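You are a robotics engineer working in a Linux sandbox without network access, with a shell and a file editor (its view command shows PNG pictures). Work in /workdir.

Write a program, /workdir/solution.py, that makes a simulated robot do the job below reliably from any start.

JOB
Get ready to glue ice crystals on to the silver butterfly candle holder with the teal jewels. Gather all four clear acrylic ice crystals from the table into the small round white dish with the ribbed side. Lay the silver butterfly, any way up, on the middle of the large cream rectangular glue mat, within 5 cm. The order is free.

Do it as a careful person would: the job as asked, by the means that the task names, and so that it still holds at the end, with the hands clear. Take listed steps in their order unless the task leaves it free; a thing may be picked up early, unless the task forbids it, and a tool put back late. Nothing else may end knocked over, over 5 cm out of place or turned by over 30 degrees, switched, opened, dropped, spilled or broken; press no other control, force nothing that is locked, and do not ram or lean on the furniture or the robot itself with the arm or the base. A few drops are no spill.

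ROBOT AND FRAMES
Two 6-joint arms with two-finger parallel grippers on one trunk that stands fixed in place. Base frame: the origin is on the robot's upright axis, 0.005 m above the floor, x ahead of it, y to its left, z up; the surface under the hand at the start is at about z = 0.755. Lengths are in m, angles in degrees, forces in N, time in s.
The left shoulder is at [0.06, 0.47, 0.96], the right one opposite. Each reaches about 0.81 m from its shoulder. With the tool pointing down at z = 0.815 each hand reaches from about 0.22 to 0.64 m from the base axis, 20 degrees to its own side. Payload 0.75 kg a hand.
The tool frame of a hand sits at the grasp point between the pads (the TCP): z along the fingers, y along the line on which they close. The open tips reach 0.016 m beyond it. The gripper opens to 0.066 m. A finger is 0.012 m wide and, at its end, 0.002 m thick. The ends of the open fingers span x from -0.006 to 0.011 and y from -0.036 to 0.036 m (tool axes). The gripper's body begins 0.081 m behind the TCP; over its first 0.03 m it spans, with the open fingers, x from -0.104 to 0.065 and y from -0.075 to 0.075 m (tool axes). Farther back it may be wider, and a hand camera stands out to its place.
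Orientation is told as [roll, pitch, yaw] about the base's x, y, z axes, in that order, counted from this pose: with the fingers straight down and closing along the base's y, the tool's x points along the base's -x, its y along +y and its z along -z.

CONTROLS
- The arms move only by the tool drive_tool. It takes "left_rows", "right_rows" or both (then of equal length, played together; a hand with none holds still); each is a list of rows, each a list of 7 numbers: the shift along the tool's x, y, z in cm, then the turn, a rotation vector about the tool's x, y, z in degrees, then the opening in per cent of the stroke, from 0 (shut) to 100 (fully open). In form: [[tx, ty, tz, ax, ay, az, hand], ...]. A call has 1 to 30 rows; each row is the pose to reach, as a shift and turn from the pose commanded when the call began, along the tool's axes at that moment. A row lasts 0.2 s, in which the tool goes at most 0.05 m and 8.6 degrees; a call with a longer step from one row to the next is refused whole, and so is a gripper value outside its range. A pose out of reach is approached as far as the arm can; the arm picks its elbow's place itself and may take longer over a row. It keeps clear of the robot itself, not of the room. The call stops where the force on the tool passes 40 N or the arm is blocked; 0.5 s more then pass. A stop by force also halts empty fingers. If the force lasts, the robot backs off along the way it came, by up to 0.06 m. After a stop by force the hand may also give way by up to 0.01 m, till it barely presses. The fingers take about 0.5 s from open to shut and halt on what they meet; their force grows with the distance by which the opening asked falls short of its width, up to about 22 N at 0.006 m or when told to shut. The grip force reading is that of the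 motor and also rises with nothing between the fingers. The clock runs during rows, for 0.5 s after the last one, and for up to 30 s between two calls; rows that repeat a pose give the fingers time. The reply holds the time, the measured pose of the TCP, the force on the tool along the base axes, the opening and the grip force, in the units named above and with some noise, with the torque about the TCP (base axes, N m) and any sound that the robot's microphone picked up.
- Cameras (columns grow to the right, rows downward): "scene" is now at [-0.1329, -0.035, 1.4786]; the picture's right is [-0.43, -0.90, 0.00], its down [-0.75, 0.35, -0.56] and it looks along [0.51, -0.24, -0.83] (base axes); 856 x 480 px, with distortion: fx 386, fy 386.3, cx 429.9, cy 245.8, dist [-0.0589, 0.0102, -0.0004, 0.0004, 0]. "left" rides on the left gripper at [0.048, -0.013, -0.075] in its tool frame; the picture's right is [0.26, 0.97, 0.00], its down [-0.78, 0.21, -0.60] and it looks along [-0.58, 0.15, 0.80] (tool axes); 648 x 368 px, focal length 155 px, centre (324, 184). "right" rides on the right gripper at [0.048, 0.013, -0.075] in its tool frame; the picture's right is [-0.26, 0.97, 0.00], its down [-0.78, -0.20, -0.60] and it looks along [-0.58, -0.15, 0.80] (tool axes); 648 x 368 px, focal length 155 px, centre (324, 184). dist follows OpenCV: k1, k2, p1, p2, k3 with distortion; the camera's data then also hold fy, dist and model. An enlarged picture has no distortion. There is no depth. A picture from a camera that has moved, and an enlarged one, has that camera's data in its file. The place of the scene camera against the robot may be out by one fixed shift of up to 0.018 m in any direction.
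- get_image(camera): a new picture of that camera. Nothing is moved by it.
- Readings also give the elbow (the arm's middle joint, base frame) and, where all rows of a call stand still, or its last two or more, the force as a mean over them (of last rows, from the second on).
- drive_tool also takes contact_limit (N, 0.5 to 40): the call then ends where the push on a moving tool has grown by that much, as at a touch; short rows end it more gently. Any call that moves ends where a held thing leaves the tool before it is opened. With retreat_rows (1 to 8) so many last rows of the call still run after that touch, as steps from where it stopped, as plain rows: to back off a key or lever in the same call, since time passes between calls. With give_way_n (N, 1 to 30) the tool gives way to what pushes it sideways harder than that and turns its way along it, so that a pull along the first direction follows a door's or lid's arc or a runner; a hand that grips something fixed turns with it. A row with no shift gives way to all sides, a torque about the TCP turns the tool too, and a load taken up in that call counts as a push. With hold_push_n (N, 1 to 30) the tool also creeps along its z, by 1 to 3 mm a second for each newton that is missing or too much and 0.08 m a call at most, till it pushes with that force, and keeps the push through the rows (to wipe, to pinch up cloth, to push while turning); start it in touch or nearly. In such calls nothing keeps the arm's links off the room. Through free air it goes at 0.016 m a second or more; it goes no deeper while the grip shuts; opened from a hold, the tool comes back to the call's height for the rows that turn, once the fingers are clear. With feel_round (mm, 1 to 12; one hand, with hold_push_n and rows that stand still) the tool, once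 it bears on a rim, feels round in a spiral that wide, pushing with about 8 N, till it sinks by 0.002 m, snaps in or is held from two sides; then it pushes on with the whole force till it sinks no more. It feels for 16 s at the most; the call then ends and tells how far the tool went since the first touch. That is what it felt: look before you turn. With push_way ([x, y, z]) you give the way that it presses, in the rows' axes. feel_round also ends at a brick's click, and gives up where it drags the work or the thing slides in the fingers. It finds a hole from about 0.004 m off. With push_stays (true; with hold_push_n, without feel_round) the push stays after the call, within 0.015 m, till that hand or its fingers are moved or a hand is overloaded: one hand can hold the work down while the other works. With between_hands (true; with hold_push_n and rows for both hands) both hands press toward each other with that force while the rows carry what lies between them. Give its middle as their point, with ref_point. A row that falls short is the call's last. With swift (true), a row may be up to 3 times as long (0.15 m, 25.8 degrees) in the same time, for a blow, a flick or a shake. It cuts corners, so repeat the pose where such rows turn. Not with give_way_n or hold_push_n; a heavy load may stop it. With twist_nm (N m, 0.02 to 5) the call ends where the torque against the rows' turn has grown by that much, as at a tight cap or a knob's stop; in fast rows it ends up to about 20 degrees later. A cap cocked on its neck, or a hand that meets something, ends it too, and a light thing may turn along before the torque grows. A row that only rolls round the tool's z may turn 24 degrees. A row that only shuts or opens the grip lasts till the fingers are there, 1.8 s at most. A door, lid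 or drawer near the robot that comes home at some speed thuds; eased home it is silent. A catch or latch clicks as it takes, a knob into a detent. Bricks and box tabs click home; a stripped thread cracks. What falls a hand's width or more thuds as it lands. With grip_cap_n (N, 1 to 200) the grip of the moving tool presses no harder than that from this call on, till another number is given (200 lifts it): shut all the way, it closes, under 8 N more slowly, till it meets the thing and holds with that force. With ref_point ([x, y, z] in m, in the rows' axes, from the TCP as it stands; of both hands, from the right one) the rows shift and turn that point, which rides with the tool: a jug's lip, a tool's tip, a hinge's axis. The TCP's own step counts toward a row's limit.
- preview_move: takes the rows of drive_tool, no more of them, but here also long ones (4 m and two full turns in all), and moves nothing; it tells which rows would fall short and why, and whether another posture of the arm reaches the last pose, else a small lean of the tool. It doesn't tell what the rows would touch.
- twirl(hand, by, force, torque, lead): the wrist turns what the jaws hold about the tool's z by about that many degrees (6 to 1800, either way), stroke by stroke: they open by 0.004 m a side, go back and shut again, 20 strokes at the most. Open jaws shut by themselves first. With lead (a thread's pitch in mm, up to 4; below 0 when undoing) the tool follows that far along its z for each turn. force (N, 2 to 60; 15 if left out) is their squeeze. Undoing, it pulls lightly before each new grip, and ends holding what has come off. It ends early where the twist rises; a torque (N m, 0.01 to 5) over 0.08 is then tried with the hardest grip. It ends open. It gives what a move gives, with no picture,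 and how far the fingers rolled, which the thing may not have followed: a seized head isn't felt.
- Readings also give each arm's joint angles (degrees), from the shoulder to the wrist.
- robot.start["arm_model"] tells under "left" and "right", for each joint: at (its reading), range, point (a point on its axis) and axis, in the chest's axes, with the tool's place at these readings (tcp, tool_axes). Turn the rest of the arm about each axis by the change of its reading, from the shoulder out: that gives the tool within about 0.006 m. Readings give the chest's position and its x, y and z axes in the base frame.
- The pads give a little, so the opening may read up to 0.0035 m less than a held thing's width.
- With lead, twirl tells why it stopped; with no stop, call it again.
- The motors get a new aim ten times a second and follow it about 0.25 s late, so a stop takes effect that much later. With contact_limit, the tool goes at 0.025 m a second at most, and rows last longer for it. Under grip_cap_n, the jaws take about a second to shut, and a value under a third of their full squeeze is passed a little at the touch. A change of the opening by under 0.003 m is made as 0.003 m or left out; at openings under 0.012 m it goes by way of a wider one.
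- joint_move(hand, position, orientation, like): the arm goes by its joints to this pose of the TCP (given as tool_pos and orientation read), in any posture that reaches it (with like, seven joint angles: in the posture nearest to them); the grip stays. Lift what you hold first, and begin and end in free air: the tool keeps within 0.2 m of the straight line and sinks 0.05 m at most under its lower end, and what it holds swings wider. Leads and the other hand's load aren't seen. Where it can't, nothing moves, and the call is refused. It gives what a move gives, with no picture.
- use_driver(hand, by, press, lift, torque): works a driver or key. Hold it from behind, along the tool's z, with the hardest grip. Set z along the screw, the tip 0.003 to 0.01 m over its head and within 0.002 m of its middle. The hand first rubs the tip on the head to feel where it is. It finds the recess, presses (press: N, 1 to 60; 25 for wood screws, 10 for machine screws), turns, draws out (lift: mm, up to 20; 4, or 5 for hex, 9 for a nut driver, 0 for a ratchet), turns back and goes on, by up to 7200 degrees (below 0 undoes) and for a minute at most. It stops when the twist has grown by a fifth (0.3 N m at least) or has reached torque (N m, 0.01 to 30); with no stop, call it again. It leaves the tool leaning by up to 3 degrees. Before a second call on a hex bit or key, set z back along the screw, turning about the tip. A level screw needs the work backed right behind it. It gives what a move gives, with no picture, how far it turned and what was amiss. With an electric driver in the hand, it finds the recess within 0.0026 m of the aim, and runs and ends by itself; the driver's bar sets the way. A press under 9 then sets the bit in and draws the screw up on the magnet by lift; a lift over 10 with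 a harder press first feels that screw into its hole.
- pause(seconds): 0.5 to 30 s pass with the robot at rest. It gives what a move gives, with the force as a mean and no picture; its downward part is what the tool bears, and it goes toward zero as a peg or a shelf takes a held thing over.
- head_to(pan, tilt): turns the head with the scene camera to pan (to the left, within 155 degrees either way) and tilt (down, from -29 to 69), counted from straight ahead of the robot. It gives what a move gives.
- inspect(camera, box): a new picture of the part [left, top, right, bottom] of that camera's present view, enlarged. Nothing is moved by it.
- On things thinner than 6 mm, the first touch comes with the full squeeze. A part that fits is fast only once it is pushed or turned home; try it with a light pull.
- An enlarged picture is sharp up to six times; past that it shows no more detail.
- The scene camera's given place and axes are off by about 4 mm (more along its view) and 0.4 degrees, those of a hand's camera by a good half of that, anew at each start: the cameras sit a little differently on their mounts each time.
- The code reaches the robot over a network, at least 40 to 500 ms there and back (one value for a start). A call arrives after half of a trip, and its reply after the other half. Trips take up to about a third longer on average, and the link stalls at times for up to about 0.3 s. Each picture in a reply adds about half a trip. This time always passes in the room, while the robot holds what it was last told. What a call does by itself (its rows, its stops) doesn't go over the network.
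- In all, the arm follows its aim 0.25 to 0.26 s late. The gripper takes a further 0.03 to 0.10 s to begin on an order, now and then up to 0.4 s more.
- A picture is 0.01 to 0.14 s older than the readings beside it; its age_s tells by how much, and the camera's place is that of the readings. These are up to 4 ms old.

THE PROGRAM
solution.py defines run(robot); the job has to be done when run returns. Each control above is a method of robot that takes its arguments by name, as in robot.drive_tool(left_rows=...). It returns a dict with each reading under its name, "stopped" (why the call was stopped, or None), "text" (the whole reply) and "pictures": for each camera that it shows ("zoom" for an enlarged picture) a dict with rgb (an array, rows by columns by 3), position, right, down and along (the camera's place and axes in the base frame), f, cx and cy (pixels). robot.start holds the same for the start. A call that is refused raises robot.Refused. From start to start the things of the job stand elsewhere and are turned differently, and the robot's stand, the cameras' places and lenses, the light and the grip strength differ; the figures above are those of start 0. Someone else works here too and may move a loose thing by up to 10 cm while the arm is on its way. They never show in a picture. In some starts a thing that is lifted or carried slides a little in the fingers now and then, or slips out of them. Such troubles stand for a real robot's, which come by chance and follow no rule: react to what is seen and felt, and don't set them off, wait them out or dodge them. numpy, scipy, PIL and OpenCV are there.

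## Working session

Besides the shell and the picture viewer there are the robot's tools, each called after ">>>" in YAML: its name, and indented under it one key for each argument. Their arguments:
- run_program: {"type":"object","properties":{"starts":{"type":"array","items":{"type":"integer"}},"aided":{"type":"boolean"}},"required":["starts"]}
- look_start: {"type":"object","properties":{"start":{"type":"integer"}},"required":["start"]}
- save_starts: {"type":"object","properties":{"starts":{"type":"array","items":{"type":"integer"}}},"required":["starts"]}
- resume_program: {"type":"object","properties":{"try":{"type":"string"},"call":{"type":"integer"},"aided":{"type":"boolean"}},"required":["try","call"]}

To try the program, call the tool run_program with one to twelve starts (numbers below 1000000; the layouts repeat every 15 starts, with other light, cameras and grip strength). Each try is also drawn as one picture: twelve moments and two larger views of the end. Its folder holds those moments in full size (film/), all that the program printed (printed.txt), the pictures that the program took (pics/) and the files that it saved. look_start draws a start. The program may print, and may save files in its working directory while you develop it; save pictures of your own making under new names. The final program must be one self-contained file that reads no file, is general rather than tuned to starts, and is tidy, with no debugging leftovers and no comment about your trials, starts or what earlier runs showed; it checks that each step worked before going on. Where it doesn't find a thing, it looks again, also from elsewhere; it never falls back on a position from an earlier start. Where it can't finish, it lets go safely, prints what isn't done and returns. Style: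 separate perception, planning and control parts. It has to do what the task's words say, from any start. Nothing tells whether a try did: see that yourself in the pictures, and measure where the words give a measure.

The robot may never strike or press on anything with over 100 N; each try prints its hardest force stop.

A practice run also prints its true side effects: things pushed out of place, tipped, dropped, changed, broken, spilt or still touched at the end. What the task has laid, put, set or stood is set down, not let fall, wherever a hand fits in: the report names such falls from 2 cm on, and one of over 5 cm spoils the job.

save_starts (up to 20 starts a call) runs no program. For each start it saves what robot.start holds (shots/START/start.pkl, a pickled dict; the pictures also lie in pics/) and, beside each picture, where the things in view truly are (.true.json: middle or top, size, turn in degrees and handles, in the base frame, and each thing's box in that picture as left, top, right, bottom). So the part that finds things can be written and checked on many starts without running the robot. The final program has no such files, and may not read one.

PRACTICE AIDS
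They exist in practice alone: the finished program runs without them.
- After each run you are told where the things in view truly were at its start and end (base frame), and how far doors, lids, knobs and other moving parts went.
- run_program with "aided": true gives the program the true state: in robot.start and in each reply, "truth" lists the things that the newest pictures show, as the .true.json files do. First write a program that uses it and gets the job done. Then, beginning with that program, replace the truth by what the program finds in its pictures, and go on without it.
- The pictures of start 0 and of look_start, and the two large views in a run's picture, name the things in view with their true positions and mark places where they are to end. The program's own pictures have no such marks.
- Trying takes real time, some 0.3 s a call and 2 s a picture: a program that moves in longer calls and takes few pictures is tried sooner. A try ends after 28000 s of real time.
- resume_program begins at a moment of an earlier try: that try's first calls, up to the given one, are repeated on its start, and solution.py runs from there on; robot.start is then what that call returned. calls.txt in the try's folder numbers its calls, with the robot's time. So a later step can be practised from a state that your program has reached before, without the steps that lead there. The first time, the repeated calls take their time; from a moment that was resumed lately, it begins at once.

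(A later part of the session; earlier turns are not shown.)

View /workdir/tmp/a.png

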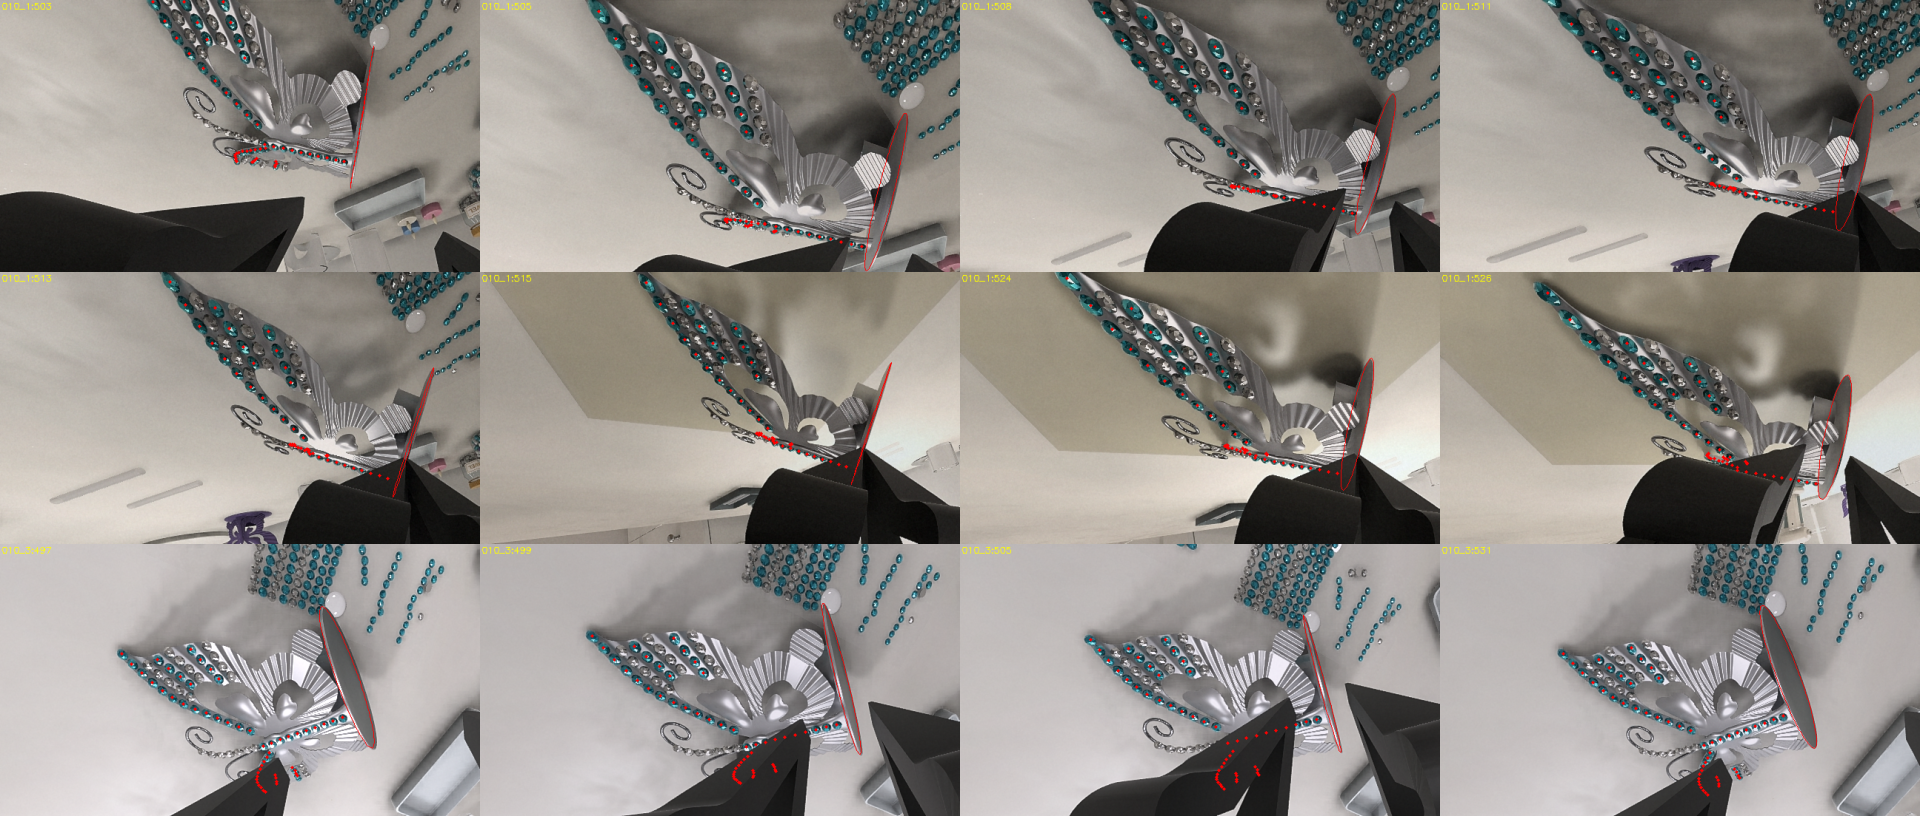

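```bash
cd /workdir && ls && wc -l src/*.py && cat src/00_head.py src/10_picture.py
```

```text
dev
pics
runs
shots
solution.py
src
start0
tmp
  126 src/00_head.py
  145 src/10_picture.py
  168 src/11_crystal.py
  149 src/12_dish_mat.py
  129 src/13_butterfly.py
   53 src/14_scene.py
  292 src/20_planning.py
  213 src/30_control.py
  319 src/40_job.py
 1594 total
"""Gather four clear ice crystals into the ribbed dish and lay the butterfly on the glue mat.

The file has four parts: perception (pictures to places), planning (places to hand poses),
control (hand poses to robot calls) and the job that ties them together. Lengths are in metres
and angles in radians unless a name says otherwise.
"""
from dataclasses import dataclass, field, replace
from functools import partial
from itertools import product

import cv2
import numpy as np
from scipy import ndimage
from scipy.optimize import least_squares
from scipy.spatial.transform import Rotation

UP = np.array([0.0, 0.0, 1.0])
NOMINAL_TABLE = 0.755

FULL_OPENING = 0.066
FINGERTIP = np.array([0.003, 0.0, 0.016])
FINGERTIP_WIDTH = 0.010
PLATFORM_CORNER = np.array([0.19, 0.60, 0.833])

CRYSTAL_COUNT = 4
CRYSTAL_HEIGHT = 0.014
CRYSTAL_RADIUS = 0.014
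DISH_HEIGHT = 0.046
DISH_FLOOR = 0.008
DISH_RADIUS = 0.045
RIM_RADIUS = 0.0424
MAT_SIZE = (0.24, 0.19)

# The butterfly's own frame: origin in the middle of its round foot, x toward the jewelled
# body, y along the span, z from the foot toward the feelers.
FOOT_RADIUS = 0.0425
BUTTERFLY_MIDDLE = np.array([0.0, 0.0, 0.053])
BODY_JEWELS = np.linspace([33.5, 0, 6.6], [33.5, 0, 57.6], 10) / 1000
WING_JEWELS = np.array([
    [28.7, 9.3, 60.7], [26.9, 13.2, 65.7], [25.1, 17.0, 70.6], [23.1, 20.8, 75.3],
    [21.4, 24.9, 79.9], [19.5, 28.5, 84.7], [18.0, 33.1, 89.3], [15.8, 37.4, 93.2],
    [13.7, 41.9, 96.4], [11.7, 46.8, 99.0], [9.3, 52.2, 101.1], [7.1, 57.4, 103.2],
    [4.4, 62.5, 105.2], [16.1, 36.8, 62.3], [13.6, 42.0, 63.7], [11.6, 47.3, 66.1],
    [8.9, 52.6, 68.0], [14.8, 39.6, 78.9], [12.5, 44.3, 81.7], [10.9, 49.6, 85.0],
    [8.2, 54.3, 88.3]]) / 1000
JEWELS = np.vstack([BODY_JEWELS, WING_JEWELS, WING_JEWELS * [1, -1, 1]])
JEWEL_NORMALS = np.repeat([[1, 0, 0], [0.91, 0.41, 0], [0.91, -0.41, 0]],
                          [len(BODY_JEWELS), len(WING_JEWELS), len(WING_JEWELS)], axis=0)


def unit(vector):
    vector = np.asarray(vector, float)
    return vector / np.linalg.norm(vector, axis=-1, keepdims=True)


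def wrap(angle):
    return (angle + np.pi) % (2 * np.pi) - np.pi


def heading(vector):
    return np.arctan2(vector[1], vector[0])


def flat_distance(a, b):
    return np.linalg.norm(np.asarray(a)[..., :2] - np.asarray(b)[..., :2], axis=-1)


def at_height(point, z):
    return np.array([point[0], point[1], z])


def circle(count):
    angles = np.arange(count) * 2 * np.pi / count
    return np.stack([np.cos(angles), np.sin(angles), np.zeros(count)], axis=1)


def about_z(angle):
    c, s = np.cos(angle), np.sin(angle)
    return np.array([[c, -s, 0], [s, c, 0], [0, 0, 1]])


def about_y(angle):
    c, s = np.cos(angle), np.sin(angle)
    return np.array([[c, 0, s], [0, 1, 0], [-s, 0, c]])


def turned(rotation_vector):
    return Rotation.from_rotvec(rotation_vector).as_matrix()


def ramp(value, bad, good):
    """0 at bad and beyond, 1 at good and beyond."""
    return float(np.clip((value - bad) / (good - bad), 0, 1))


@dataclass
class Pose:
    """A frame: its origin and, as columns, its axes."""
    position: np.ndarray
    axes: np.ndarray

    def place_of(self, points):
        return self.position + np.asarray(points) @ self.axes.T

    def shifted(self, offset):
        return replace(self, position=self.position + offset)

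    def inverse(self):
        return Pose(-self.position @ self.axes, self.axes.T)

    def __matmul__(self, other):
        return Pose(self.place_of(other.position), self.axes @ other.axes)

    def turn_to(self, other):
        """The rotation vector, in this frame, that leads to the other's axes."""
        return Rotation.from_matrix(self.axes.T @ other.axes).as_rotvec()

    def toward(self, other, share):
        return Pose(self.position + share * (other.position - self.position),
                    self.axes @ turned(share * self.turn_to(other)))


class Setback(Exception):
    """A step did not work out; the job looks again and tries anew."""


# ----------------------------------------------------------------------------------------------
# Perception
# ----------------------------------------------------------------------------------------------

@dataclass
class Picture:
    """An image with its camera; the rows of axes are the picture's right, down and along."""
    rgb: np.ndarray
    position: np.ndarray
    axes: np.ndarray
    focal: np.ndarray
    centre: np.ndarray
    distortion: np.ndarray = field(default_factory=lambda: np.zeros(5))

    @classmethod
    def from_reply(cls, data):
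        return cls(np.asarray(data["rgb"], np.float32), np.array(data["position"], float),
                   np.array([data["right"], data["down"], data["along"]], float),
                   np.array([data["f"], data.get("fy", data["f"])], float),
                   np.array([data["cx"], data["cy"]], float) - 0.5,
                   np.array(data.get("dist", np.zeros(5)), float))

    @property
    def size(self):
        return np.array(self.rgb.shape[1::-1])

    def project(self, points):
        """Pixels of points in the base frame; points out of view land far outside."""
        local = (np.asarray(points) - self.position) @ self.axes.T
        plane = local[..., :2] / np.maximum(local[..., 2:], 1e-4)
        if self.distortion.any():
            k1, k2, p1, p2, k3 = self.distortion
            x, y = plane[..., :1], plane[..., 1:]
            r2 = np.minimum(x * x + y * y, 4.0)
            plane = (plane * (1 + k1 * r2 + k2 * r2 ** 2 + k3 * r2 ** 3 + 2 * (p2 * x + p1 * y))
                     + r2 * [p2, p1])
        return np.clip(plane * self.focal + self.centre, -3e4, 3e4)

    def rays(self, pixels):
        plane = (np.asarray(pixels, float) - self.centre) / self.focal
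        if self.distortion.any():
            plane = cv2.undistortPoints(plane.reshape(-1, 1, 2), np.eye(3),
                                        self.distortion).reshape(plane.shape)
        return plane @ self.axes[:2] + self.axes[2]

    def on_level(self, pixels, z):
        """Where the rays through the pixels meet the level plane at height z."""
        rays = self.rays(pixels)
        return self.position + rays * (z - self.position[2]) / np.minimum(rays[..., 2:], -1e-3)

    def scale_at(self, point):
        """Pixels per metre at a point."""
        return self.focal[0] / max((point - self.position) @ self.axes[2], 0.02)

    def shows(self, points, margin=0):
        pixels = self.project(points)
        return np.all((pixels >= margin) & (pixels < self.size - margin), axis=-1)

    def carried_by(self, pose):
        return replace(self, position=pose.place_of(self.position), axes=self.axes @ pose.axes.T)

    def overhead(self, middle, extent, step, along=-UP):
        """The same view with the camera turned to look down, step metres a pixel at middle.
        What lies outside the view is black."""
        size = np.round(np.broadcast_to(extent, 2) / step).astype(int)
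        down = unit(np.cross(along, [1, 0, 0]))
        axes = np.array([np.cross(down, along), down, along])
        offset = axes @ (middle - self.position) / step
        view = Picture(None, self.position, axes, np.full(2, offset[2]),
                       (size - 1) / 2 - offset[:2])
        pixels = np.stack(np.meshgrid(np.arange(size[0]), np.arange(size[1])), axis=-1)
        source = self.project(self.position + view.rays(pixels)).astype(np.float32)
        smooth = blur(self.rgb, np.clip(0.35 * step * self.scale_at(middle), 0.1, 3))
        view.rgb = cv2.remap(smooth, source, None, cv2.INTER_LINEAR)
        view.rgb[np.any((source < 0) | (source > self.size - 1), axis=-1)] = 0
        return view


def blur(image, sigma):
    return cv2.GaussianBlur(np.asarray(image, np.float32), (0, 0), float(sigma))


def masked_blur(image, mask, sigma):
    return blur(image * mask, sigma) / np.maximum(blur(mask, sigma), 1e-3)


def sample(image, pixels):
    """Interpolated values of a one-channel image; zero outside it."""
    return ndimage.map_coordinates(image, [pixels[..., 1], pixels[..., 0]], order=1)


def peaks(score, spacing, least, count):
    """Pixels of the highest local maxima, best first."""
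    rows, columns = np.nonzero((score == ndimage.maximum_filter(score, spacing)) & (score > least))
    order = np.argsort(-score[rows, columns])[:count]
    return np.stack([columns[order], rows[order]], axis=1).astype(float)


def local_median(image, window):
    small = cv2.resize(image, None, fx=11 / window, fy=11 / window, interpolation=cv2.INTER_AREA)
    filtered = ndimage.median_filter(small, 11, mode="reflect")
    return cv2.resize(filtered, image.shape[::-1], interpolation=cv2.INTER_LINEAR)


def light_and_blue(rgb):
    """Log brightness and log blue-to-warm ratio; their local differences ignore the exposure."""
    logs = np.log(rgb + 2)
    return logs.mean(axis=2), logs[..., 2] - 0.7 * logs[..., 0] - 0.3 * logs[..., 1]


def climb(stages, dimensions):
    """Cross-entropy search from zero for the parameters with the highest score. Each stage
    scores a batch of parameter rows, the later ones more sharply."""
    random = np.random.default_rng(0)
    mean, covariance = np.zeros(dimensions), np.eye(dimensions)
    for score in stages:
        for _ in range(8):
            tries = random.multivariate_normal(mean, covariance, 250)
            elite = tries[np.argsort(-score(tries))[:30]]
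            mean = elite.mean(axis=0)
            covariance = 0.3 * covariance + 0.9 * np.cov(elite.T) + 1e-5 * np.eye(dimensions)
    return mean


def stitch(overview, tiles, low, high, step):
    """Blend enlarged parts of the overview into one overhead picture between two corners."""
    size = np.round((high - low)[:2] / step).astype(int)
    whole = overview.overhead((low + high) / 2, size * step, step)
    total = whole.rgb * 1e-3
    weights = np.full(total.shape[:2], 1e-3, np.float32)
    for tile in tiles:
        corners = np.array([[0, 0], [1, 0], [1, 1], [0, 1]]) * (tile.size - 1)
        warp = cv2.getPerspectiveTransform(
            np.float32(corners), np.float32(whole.project(tile.position + tile.rays(corners))))
        ramps = [np.minimum(np.arange(n), np.arange(n)[::-1]).clip(0, 60) / 60 for n in tile.size]
        weight = cv2.warpPerspective(np.float32(np.outer(ramps[1], ramps[0])), warp, size)
        part = cv2.warpPerspective(blur(tile.rgb, 0.5), warp, size)
        inside = weight > 0.5
        if inside.any():
            gain = np.median((whole.rgb[inside] + 1) / (part[inside] + 1), axis=0)
            total += part * gain * weight[..., None]
            weights += weight
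    return replace(whole, rgb=total / weights[..., None])
```

```bash
cd /workdir && cat src/11_crystal.py src/12_dish_mat.py
```

```text
@dataclass
class Crystal:
    """The outline and the clutter around it are offsets from the position."""
    position: np.ndarray
    outline: np.ndarray
    score: float
    clutter: np.ndarray = field(default_factory=lambda: np.zeros((0, 3)))
    info: dict = None  #DEV

    def width_along(self, direction):
        return np.ptp(self.outline @ direction)


def distinct(crystals):
    """The credible sightings, best first, without repeats."""
    kept = []
    for crystal in sorted(crystals, key=lambda c: -c.score):
        if crystal.score > 0.08 and all(flat_distance(crystal.position, other.position) > 0.016
                                        for other in kept):
            kept.append(crystal)
    return kept


def best_loop(evidence):
    """For each spoke (row) the radius (column) of the smooth closed curve with most evidence."""
    rows, columns = evidence.shape
    total, came_from = np.full(columns + 4, -np.inf), []
    total[2:-2] = 0
    sources = np.arange(5)[:, None] + np.arange(columns)
    bending = 0.05 * (np.arange(5)[:, None] - 2) ** 2
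    for row in np.vstack([evidence] * 3):
        options = total[sources] - bending
        came_from.append(sources[0] + options.argmax(axis=0) - 2)
        total[2:-2] = options.max(axis=0) + row
    path = [total.argmax() - 2]
    for step in came_from[:0:-1]:
        path.append(step[path[-1]])
    return np.array(path[::-1][rows:2 * rows])


class CrystalFinder:
    """Finds crystals in an overhead picture. A clear crystal shows as a slightly bluer patch
    with a faint but sharp outline, in calm surroundings."""
    SPOKES = circle(60)[:, :2]
    RADII_MM = np.arange(0, 30, 0.5)

    def __init__(self, view, near):
        self.view, self.level = view, near[2]
        self.mm = mm = view.scale_at(near) / 1000
        light, blue = light_and_blue(view.rgb)
        dark = np.float32(light < np.percentile(light, 90) - 1.0)
        self.hidden = cv2.dilate(cv2.erode(dark, np.ones((int(5 * mm) | 1,) * 2)),
                                 np.ones((int(12 * mm) | 1,) * 2))
        self.shade = blur(light, 0.7 * mm) - local_median(light, 56 * mm)
        tint = blur(blue, 1.2 * mm) - local_median(blue, 56 * mm)
        plain = (dark == 0) & (self.shade > -0.45) & (tint > -0.06) & (tint < 0.15)
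        self.plain = cv2.erode(np.float32(plain), np.ones((int(3 * mm) | 1,) * 2))
        self.blue = masked_blur(blue, self.plain, 0.9 * mm)
        fine = (masked_blur(light, self.plain, max(0.5 * mm, 0.7))
                - masked_blur(light, self.plain, 1.4 * mm))
        self.slope_v, self.slope_u = np.gradient(fine * mm) * cv2.erode(self.plain, np.ones((5, 5)))
        self.sharp = np.hypot(self.slope_u, self.slope_v)
        self.grain = max(np.median(self.sharp[plain]), 8e-4) if plain.any() else 1.0

    def find(self, count):
        """The crystals among the count most promising spots, best first."""
        cue = self.blue + 4 * np.minimum(self.sharp, 0.006)
        promise = (masked_blur(cue, self.plain, 5.5 * self.mm)
                   - masked_blur(cue, self.plain, 13 * self.mm))
        promise *= blur(self.plain, 6 * self.mm) > 0.75
        return distinct(map(self.examine, peaks(promise, int(15 * self.mm), 0.0015, count)))

    def surroundings(self, values, plain):
        """The values that the bare surface would have, carried inward from a ring around."""
        ring = plain & (self.RADII_MM > 17) & (self.RADII_MM < 24)
        if not ring.any():
            return values
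        overall = np.median(values[ring])
        weight = ndimage.gaussian_filter1d(ring.sum(axis=1).astype(float), 2, mode="wrap")
        excess = ndimage.gaussian_filter1d(((values - overall) * ring).sum(axis=1), 2, mode="wrap")
        return overall + np.outer(excess / (weight + 1), np.minimum(self.RADII_MM / 14, 1))

    def trace(self, grid):
        """The outline's index along each spoke."""
        plain, blue = sample(self.plain, grid) > 0.9, sample(self.blue, grid)
        edge = np.abs(sample(self.slope_u, grid) * self.SPOKES[:, :1]
                      + sample(self.slope_v, grid) * self.SPOKES[:, 1:])
        edge = np.tanh(np.maximum(edge / self.grain - 1, 0) / 2.5)
        tinted = np.tanh((blue - self.surroundings(blue, plain) - 0.007) / 0.007)
        step = np.tanh((np.roll(blue, 3, axis=1) - np.roll(blue, -3, axis=1)) / 0.015)
        enclosed = np.cumsum(np.where(plain, 0.09 * tinted + 0.2 * edge - 0.02, -0.2), axis=1)
        evidence = enclosed + edge + 0.4 * step * np.roll(plain, -3, axis=1)
        first, last = np.searchsorted(self.RADII_MM, [5, 19])
        return first + best_loop(evidence[:, first:last])

    def examine(self, pixel):
        spokes = np.arange(len(self.SPOKES))
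        for _ in range(3):
            grid = pixel + self.SPOKES[:, None] * self.RADII_MM[:, None] * self.mm
            border = self.trace(grid)
            outline = np.float32(grid[spokes, border])
            moments = cv2.moments(cv2.convexHull(outline))
            pixel = np.array([moments["m10"], moments["m01"]]) / moments["m00"]
        position = self.view.on_level(pixel, self.level)
        crystal = Crystal(position, self.footprint(position, outline), 0.0)
        plain, blue = sample(self.plain, grid) > 0.9, sample(self.blue, grid)
        sharp, shade = sample(self.sharp, grid), sample(self.shade, grid)
        foreign = ~plain & (sample(self.hidden, grid) < 0.5)
        beyond = self.RADII_MM - self.RADII_MM[border, None]
        inside, ring = beyond < -1, (beyond > 3.5) & (beyond < 10)
        around = ring & plain
        if around.sum() < 0.45 * ring.sum() or plain[inside].mean() < 0.85:
            return crystal
        tint = np.median(blue[inside]) - np.median(blue[around])
        edge = np.percentile(ndimage.maximum_filter1d(sharp, 3)[spokes, border], 40)
        unrest = np.percentile(sharp[around], 90)
        area = moments["m00"] / self.mm ** 2
        narrowest = np.ptp(outline @ self.SPOKES.T, axis=0).min() / self.mm
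        crystal.score = (ramp(tint, -0.002, 0.01) * ramp(tint, 0.08, 0.04)
                         * ramp(edge / unrest, 0.8, 1.8) * ramp(unrest / self.grain, 7, 3)
                         * ramp(area, 170, 290) * ramp(area, 850, 650) * ramp(narrowest, 14, 19)
                         * ramp(foreign[ring].mean(), 0.35, 0.08)
                         * ramp(np.percentile(np.abs(blue[around] - np.median(blue[around])), 65), 0.018, 0.009)
                         * ramp(np.median(shade[inside]) - np.median(shade[around]), -0.16, -0.08))
        crystal.clutter = self.view.on_level(grid[foreign & (beyond > 3)][::5], self.level) - position
        crystal.info = dict(tint=tint, eu=edge / unrest, ug=unrest / self.grain, area=area, nar=narrowest, shade=np.percentile(shade[inside], 30), foreign=foreign[ring].mean(), grain=self.grain, spread=np.percentile(np.abs(blue[around] - np.median(blue[around])), 65), inn=np.median(sharp[inside]) / self.grain)  #DEV
        return crystal

    def footprint(self, position, outline):
        """The outline on the table, less what the crystal's height adds in a slanting view."""
        offsets = self.view.on_level(outline, self.level) - position
        sight = position - self.view.position
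        away = unit(at_height(sight, 0) + 1e-9)
        added = CRYSTAL_HEIGHT * (sight @ away) / sight[2] / np.ptp(offsets @ away)
        return offsets + np.outer(offsets @ away, away) * (np.sqrt(max(1 - added ** 2, 0.4)) - 1)


def find_crystal_near(picture, expected, radius):
    """The crystal in a hand camera's picture that best fits the expected place."""
    along = unit(unit(expected - picture.position) - 1.5 * UP)
    view = picture.overhead(expected, 2 * radius + 0.07, 0.0005, along)
    found = [crystal for crystal in CrystalFinder(view, expected).find(25)
             if flat_distance(crystal.position, expected) < radius]
    return max(found, default=None,
               key=lambda crystal: crystal.score - flat_distance(crystal.position, expected) / 0.03)


def find_mount_error(picture, opening):
    """How far a hand camera sits from its given place, judged by the fingertips' inner corners.
    The picture is in the tool frame."""
    across, ahead = np.meshgrid(*[np.arange(-0.012, 0.012, 0.00025)] * 2)
    normals, targets = [], []
    for side in (-1, 1):
        corner = FINGERTIP + [FINGERTIP_WIDTH / 2, side * opening / 2, 0]
        patch = corner + np.stack([ahead, side * across, 0 * across], axis=-1)
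        grey = sample(picture.rgb.mean(axis=2), picture.project(patch))
        finger, ground = np.percentile(grey, [8, 70])
        if not picture.shows(patch).all() or ground < 2 * finger + 10:
            return None
        labels, _ = ndimage.label(grey < (finger + ground) / 2)
        body = labels == np.bincount(labels[labels > 0]).argmax()
        ray = unit(patch[body][np.argmax((ahead - across)[body])] - picture.position)
        normals.append(np.eye(3) - np.outer(ray, ray))
        targets.append(normals[-1] @ (corner - picture.position))
    error, misfit, *_ = np.linalg.lstsq(np.vstack(normals), np.hstack(targets), rcond=None)
    return error if np.linalg.norm(error) < 0.012 and misfit.sum() < 0.001 ** 2 else None


@dataclass
class Dish:
    rim: np.ndarray
    score: float


def correlate_points(image, offsets):
    """For each pixel, the mean of the image at the given offsets from it."""
    reach = int(np.abs(offsets).max()) + 2
    kernel = np.zeros((2 * reach + 1,) * 2, np.float32)
    cells = np.round(offsets + reach).astype(int)
    np.add.at(kernel, (cells[:, 1], cells[:, 0]), 1 / len(offsets))
    return cv2.filter2D(np.float32(image), -1, kernel, borderType=cv2.BORDER_CONSTANT)


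def rim_candidates(view, level, count):
    """The middles of thin bright rings of the rim's size in an overhead picture."""
    mm = view.scale_at(at_height(view.position, level)) / 1000
    light, blue = light_and_blue(blur(view.rgb, 0.8 * mm))
    usual = np.median(blue[light >= np.percentile(light, 60)])
    white = (np.abs(blue - usual) < 0.15) & (light > np.percentile(light, 90) - 1.0)
    ridges = []
    for direction in circle(24)[:12, :2]:
        dx, dy = np.round(4.5 * mm * direction).astype(int)
        ahead, behind = (light - np.roll(light, (s * dy, s * dx), axis=(0, 1)) for s in (-1, 1))
        ahead, behind = np.clip(ahead / 0.08, -1, 1), np.clip(behind / 0.08, -1, 1)
        ridges += [(direction, white * (0.7 * behind + 0.3 * np.abs(ahead))),
                   (-direction, white * (0.7 * ahead + 0.3 * np.abs(behind)))]
    score = np.zeros_like(light)
    for direction, ridge in ridges:
        dx, dy = np.round(RIM_RADIUS * 1000 * mm * direction).astype(int)
        score += np.roll(ridge, (-dy, -dx), axis=(0, 1)) / len(ridges)
    return [view.on_level(pixel, level) for pixel in peaks(score, int(20 * mm), 0.2, count)]


class DishFinder:
    """Finds the dish in an overhead picture by its rim: a bright ring with a sharp outer edge,
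    darker within, and calm outside except where the ribbed wall shows."""
    SPOKES = circle(72)

    def __init__(self, view, level):
        self.view, self.level = view, level
        self.mm = mm = view.scale_at(at_height(view.position, level)) / 1000
        self.light, _ = light_and_blue(view.rgb)
        self.clear = cv2.erode(np.float32(self.light > np.percentile(self.light, 90) - 1.1),
                               np.ones((int(7 * mm) | 1,) * 2))
        fine = blur(self.light, max(0.5 * mm, 0.7)) - blur(self.light, 1.2 * mm)
        sharp = np.hypot(*np.gradient(fine * mm))
        self.edges = np.minimum(np.log1p(sharp / 0.004) / 2.5, 1)

    def evidence(self, light, edges, middles, tilts):
        """For each candidate rim and spoke: how well it fits, and whether it is in clear view."""
        spokes = self.SPOKES @ turned(np.c_[tilts, np.zeros(len(tilts))]).transpose(0, 2, 1)

        def at(image, radius):
            return sample(image, self.view.project(middles[:, None] + radius * spokes))

        walled = np.sum(spokes * (self.view.position - middles)[:, None], axis=2) > 0.058
        top = at(light, RIM_RADIUS)
        fit = (at(edges, DISH_RADIUS) - np.where(walled, 0.3, at(edges, DISH_RADIUS + 0.004))
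               + 0.5 * np.tanh((top - at(light, RIM_RADIUS - 0.0045)) / 0.12)
               + 0.2 * np.tanh((top - at(light, 0.03)) / 0.1))
        return fit, at(self.clear, DISH_RADIUS)

    def fit(self, guess, sway):
        """The best rim near a guess; sway is how far tilt and height may be off."""
        sight = (guess - self.view.position) / (guess[2] - self.view.position[2])
        shifts = np.array([[0.004, 0, 0], [0, 0.004, 0], sway[1] * sight])

        def score(light, edges, tries):
            fit, clear = self.evidence(light, edges, guess + tries[:, :3] @ shifts, tries[:, 3:] * sway[0])
            return (np.sum(fit * clear, axis=1) / np.maximum(clear.sum(axis=1), 45)
                    - 0.004 * np.sum(tries[:, 2:] ** 2, axis=1))

        stages = [partial(score, blur(self.light, width * self.mm), blur(self.edges, width * self.mm))
                  for width in (1.5, 0.5)]
        best = climb(stages, 5)
        self.tilt = np.degrees(best[3:] * sway[0])  #DEV
        return Dish(guess + best[:3] @ shifts, stages[-1](best[None])[0])


def find_dish(view, table):
    """The dish in an overhead picture from the distant scene camera."""
    finder = DishFinder(view, table + DISH_HEIGHT)
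    dishes = [finder.fit(guess, (0.002, 0.001)) for guess in rim_candidates(view, finder.level, 6)]
    find_dish.all = dishes  #DEV
    return max((d for d in dishes if d.score > 0.7), key=lambda d: d.score, default=None)


def find_dish_near(picture, expected):
    """The dish in a hand camera's picture, close to where its rim is expected."""
    finder = DishFinder(picture.overhead(expected, 0.2, 0.0005), expected[2])
    guesses = [expected] + rim_candidates(finder.view, finder.level, 3)
    dish = max((finder.fit(guess, (0.05, 0.005)) for guess in guesses), key=lambda d: d.score)
    return dish if dish.score > 0.55 else None


@dataclass
class Mat:
    middle: np.ndarray
    yaw: float
    score: float

    def distance(self, points):
        """How far points lie outside the mat; negative inside."""
        local = (points - self.middle) @ about_z(self.yaw)
        return np.max(np.abs(local[..., :2]) - np.array(MAT_SIZE) / 2, axis=-1)


def find_mat(view, table):
    """The rectangle of the mat's size that is yellower than the table along its sides."""
    step = 0.003
    corners = view.on_level([[0, 0], view.size - 1], table)
    view = view.overhead(corners.mean(axis=0), np.abs(corners[1] - corners[0])[:2], step)
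    light, blue = light_and_blue(blur(view.rgb, 0.8))
    bright = light > np.percentile(light, 90) - 0.6
    best = Mat(None, 0.0, 0.0)
    for yaw in np.radians(np.arange(0, 180, 3)):
        sides = []
        for k in range(4):
            outward, along = about_z(yaw + k * np.pi / 2)[:2, :2].T
            dx, dy = np.round(3 * outward).astype(int)
            (blue_in, light_in, bright_in), (blue_out, light_out, _) = (
                [np.roll(image, (s * dy, s * dx), axis=(0, 1)) for image in (blue, light, bright)]
                for s in (1, -1))
            edge = (np.clip((blue_out - blue_in) / 0.06, -1, 1) * bright_in
                    * (np.abs(light_in - light_out) < 0.45))
            run = np.linspace(-0.45, 0.45, 40)[:, None] * MAT_SIZE[1 - k % 2]
            sides.append(correlate_points(edge, (outward * MAT_SIZE[k % 2] / 2 + run * along) / step))
        score = np.tensordot([0.2, 0.4, 0.25, 0.15], np.sort(sides, axis=0), 1)
        if score.max() > best.score:
            row, column = np.unravel_index(score.argmax(), score.shape)
            best = Mat(view.on_level([column, row], table), yaw, score.max())
            find_mat.map = score  #DEV
    return best if best.score > 0.42 else None


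def find_bare_table(view, dish):
    """A mask of the calm surface that the dish stands on."""
    light, blue = light_and_blue(blur(view.rgb, 1.5))
    around = view.project(dish.rim - DISH_HEIGHT * UP + 0.085 * circle(60))
    calm = ((np.hypot(*np.gradient(light)) < 0.012)
            & (np.abs(blue - np.median(sample(blue, around))) < 0.1)
            & (light > np.median(sample(light, around)) - 0.5))
    labels, _ = ndimage.label(ndimage.binary_erosion(calm, iterations=2))
    touching = ndimage.map_coordinates(labels, around.T[::-1], order=0)
    return np.isin(labels, touching[touching > 0])
```

```bash
cd /workdir && cat src/13_butterfly.py src/14_scene.py
```

```text
@dataclass
class Butterfly(Pose):
    score: float = 0.0

    @property
    def middle(self):
        return self.place_of(BUTTERFLY_MIDDLE)


BUTTERFLY_HULL = np.vstack([FOOT_RADIUS * circle(36), JEWELS - [0.002, 0, -0.002]])
RESTING_AXES = [about_y(np.radians(113)) @ about_z(np.pi), np.eye(3)]


def teal_mask(rgb):
    smooth = blur(rgb, 0.7)
    grey = smooth.mean(axis=2)
    white = np.median(smooth[grey >= np.percentile(grey, 70)], axis=0) + 1
    red, green, blue = np.moveaxis(smooth / white, 2, 0)
    return np.float32((np.minimum(green, blue) - red) / (green + blue + 0.3) > 0.065)


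class ButterflyFinder:
    """Finds the butterfly by matching the pattern of its teal jewels."""

    def __init__(self, picture, near):
        self.picture = picture
        self.mm = picture.scale_at(near) / 1000
        self.teal = teal_mask(picture.rgb)

    def response(self, width_mm):
        """Close to 1 on rows of jewels, 0 on plain or solid teal areas, negative beside rows."""
        sigma = width_mm * self.mm
        band = blur(self.teal, sigma) - blur(self.teal, 2 * sigma + 1.5 * self.mm)
        return np.clip(band / (0.75 / (1 + width_mm)), -0.5, 1)

    def match(self, response, origins, axes):
        """The score of each pose; jewels that face away from the camera count little."""
        points = origins[:, None] + JEWELS @ axes.transpose(0, 2, 1)
        facing = np.sum(JEWEL_NORMALS @ axes.transpose(0, 2, 1)
                        * unit(self.picture.position - points), axis=2)
        weights = np.clip(2.5 * facing + 0.25, 0, 1)
        hits = sample(response, self.picture.project(points))
        return np.sum(weights * hits, axis=1) / np.maximum(weights.sum(axis=1), 30)

    def resting_guesses(self, table, count):
        """The best matches among poses in which the butterfly rests on the table."""
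        response = self.response(2.5)
        anchors = peaks(blur(response, self.mm), max(int(2 * self.mm), 2), 0.3, 1500)
        if not len(anchors):
            return []
        guesses = []
        for rest in RESTING_AXES:
            height = table - (BUTTERFLY_HULL @ rest[2]).min()
            for yaw in np.radians(np.arange(0, 360, 6)):
                axes = about_z(yaw) @ rest
                origins = np.vstack([self.picture.on_level(anchors, height + jewel[2]) - jewel
                                     for jewel in JEWELS[[1, 5, 8, 17, 38]] @ axes.T])
                scores = self.match(response, origins, axes[None])
                guesses.append(Butterfly(origins[scores.argmax()], axes, scores.max()))
        return sorted(guesses, key=lambda guess: -guess.score)[:count]

    def refine(self, guess, sway):
        """The best pose near a guess; sway is how far tilt and height may be off."""
        spread = np.array([0.006, 0.006, sway[1], sway[0], sway[0], 0.07])
        pivot = JEWELS.mean(axis=0)

        def poses(tries):
            axes = turned(tries[:, 3:] * spread[3:]) @ guess.axes
            return guess.place_of(pivot) + tries[:, :3] * spread[:3] - axes @ pivot, axes

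        def score(response, tries):
            return self.match(response, *poses(tries)) - 0.004 * np.sum(tries[:, 2:5] ** 2, axis=1)

        stages = [partial(score, self.response(width)) for width in (3.0, 1.8, 1.0)]
        best = climb(stages, 6)[None]
        origins, axes = poses(best)
        return Butterfly(origins[0], axes[0], stages[-1](best)[0])

    def pin_down(self, guess):
        """Match single jewels of a close view, from many starts round a guess. The score is the
        number of jewels that fit."""
        blobs = np.uint8(ndimage.binary_opening(ndimage.binary_fill_holes(self.teal), iterations=2))
        centres = cv2.connectedComponentsWithStats(blobs, connectivity=4)[3][1:]
        if len(centres) < 8:
            return replace(guess, score=0.0)
        rays, camera = unit(self.picture.rays(centres)), self.picture.position
        random, count, pivot = np.random.default_rng(0), 150, JEWELS.mean(axis=0)
        middles = guess.place_of(pivot) + random.normal(0, 0.004, (count, 3))
        axes = turned(random.normal(0, 0.05, (count, 3))) @ guess.axes
        facing = np.sum(JEWEL_NORMALS @ guess.axes.T * unit(camera - guess.place_of(JEWELS)), axis=1)
        for tolerance in np.geomspace(0.004, 0.0005, 16):
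            arms = (JEWELS[facing > 0.1] - pivot) @ axes.transpose(0, 2, 1)
            sights = middles[:, None] + arms - camera
            nearest = rays[np.argmax(sights @ rays.T, axis=2)]
            across = np.eye(3) - nearest[..., None] * nearest[..., None, :]
            errors = np.einsum("njab,njb->nja", across, sights)
            weights = np.exp(-0.5 * np.sum(errors ** 2, axis=2) / tolerance ** 2)
            slopes = np.concatenate([across, np.cross(arms[:, :, None], across)], axis=3)
            normal = np.einsum("nj,njak,njal->nkl", weights, slopes, slopes)
            pull = np.einsum("nj,njak,nja->nk", weights, slopes, errors)
            steps = -np.linalg.solve(normal + np.diag([0.03] * 3 + [2e-4] * 3), pull[..., None])[..., 0]
            middles, axes = middles + steps[:, :3], turned(steps[:, 3:]) @ axes
        best = weights.sum(axis=1).argmax()
        self.info = (np.nonzero(facing > 0.1)[0], nearest[best], weights[best], np.sort(weights.sum(axis=1))[::-1])  #DEV
        return Butterfly(middles[best] - axes[best] @ pivot, axes[best], weights[best].sum())


def best_of(sightings):
    return max(filter(None, sightings), key=lambda sighting: sighting.score, default=None)


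def find_butterfly(view, table):
    """The resting butterfly in an overhead picture from the scene camera."""
    finder = ButterflyFinder(view, at_height(view.position, table + 0.035))
    butterfly = best_of(finder.refine(guess, (0.01, 0.003)) for guess in finder.resting_guesses(table, 3))
    return butterfly if butterfly and butterfly.score > 0.5 else None


def find_butterfly_near(picture, expected):
    """The butterfly in a hand camera's picture, close to the expected pose."""
    finder = ButterflyFinder(picture, expected.place_of(JEWELS.mean(axis=0)))
    butterfly = best_of(map(finder.pin_down, [expected, finder.refine(expected, (0.07, 0.007))]))
    if butterfly.score < 18:
        wider = best_of(finder.refine(expected.shifted(0.018 * way), (0.07, 0.007)) for way in circle(6))
        butterfly = best_of([butterfly, finder.pin_down(wider)])
    find_butterfly_near.last = butterfly  #DEV
    return butterfly if butterfly.score > 12 else None


@dataclass
class Scene:
    """What is known of the table and the things on it."""
    table: float
    crystals: list = field(default_factory=list)
    dish: Dish = None
    mat: Mat = None
    butterfly: Butterfly = None
    spots: np.ndarray = field(default_factory=lambda: np.zeros((0, 3)))
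    room: np.ndarray = field(default_factory=lambda: np.zeros(0))

    def read(self, view, with_crystals):
        """Add what an overhead picture shows; of two sightings the clearer one is kept."""
        self.dish = best_of([self.dish, find_dish(view, self.table)])
        self.mat = best_of([self.mat, find_mat(view, self.table)])
        self.butterfly = best_of([self.butterfly, find_butterfly(view, self.table)])
        if self.dish:
            self.read_room(view)
        if with_crystals:
            finder = CrystalFinder(view, at_height(view.position, self.table + CRYSTAL_HEIGHT / 2))
            self.crystals = distinct([crystal for crystal in self.crystals + finder.find(600)
                                      if not self.covered(view, crystal.position)])

    def covered(self, view, point):
        """Whether the dish or the butterfly stands between the camera and a point."""
        bodies = [self.butterfly.place_of(BUTTERFLY_HULL)] if self.butterfly else []
        if self.dish:
            rim = self.dish.rim + RIM_RADIUS * circle(24)
            bodies.append(np.vstack([rim, rim - DISH_HEIGHT * UP]))
        return any(cv2.pointPolygonTest(cv2.convexHull(np.float32(view.project(body))),
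                                        tuple(view.project(point)), False) > 0 for body in bodies)

    def read_room(self, view):
        """Note spots on the table or the mat, each with the radius that is free around it."""
        pixels = np.stack(np.meshgrid(*(np.arange(0, n, 2) for n in view.size)), axis=-1)
        points = view.on_level(pixels, self.table)
        free = find_bare_table(view, self.dish)[::2, ::2]
        if self.mat:
            free = free | (self.mat.distance(points) < 0.012)
        room = ndimage.distance_transform_edt(free) * flat_distance(points[0, 0], points[0, 1])
        points, room = points[::10, ::10], room[::10, ::10]
        self.spots = np.vstack([self.spots, points[room > 0.02]])
        self.room = np.hstack([self.room, room[room > 0.02]])

    def shift(self, offset):
        self.table += offset[2]
        self.spots = self.spots + offset
        self.crystals = [replace(c, position=c.position + offset) for c in self.crystals]
        self.dish = self.dish and replace(self.dish, rim=self.dish.rim + offset)
        self.mat = self.mat and replace(self.mat, middle=self.mat.middle + offset)
        self.butterfly = self.butterfly and self.butterfly.shifted(offset)
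```

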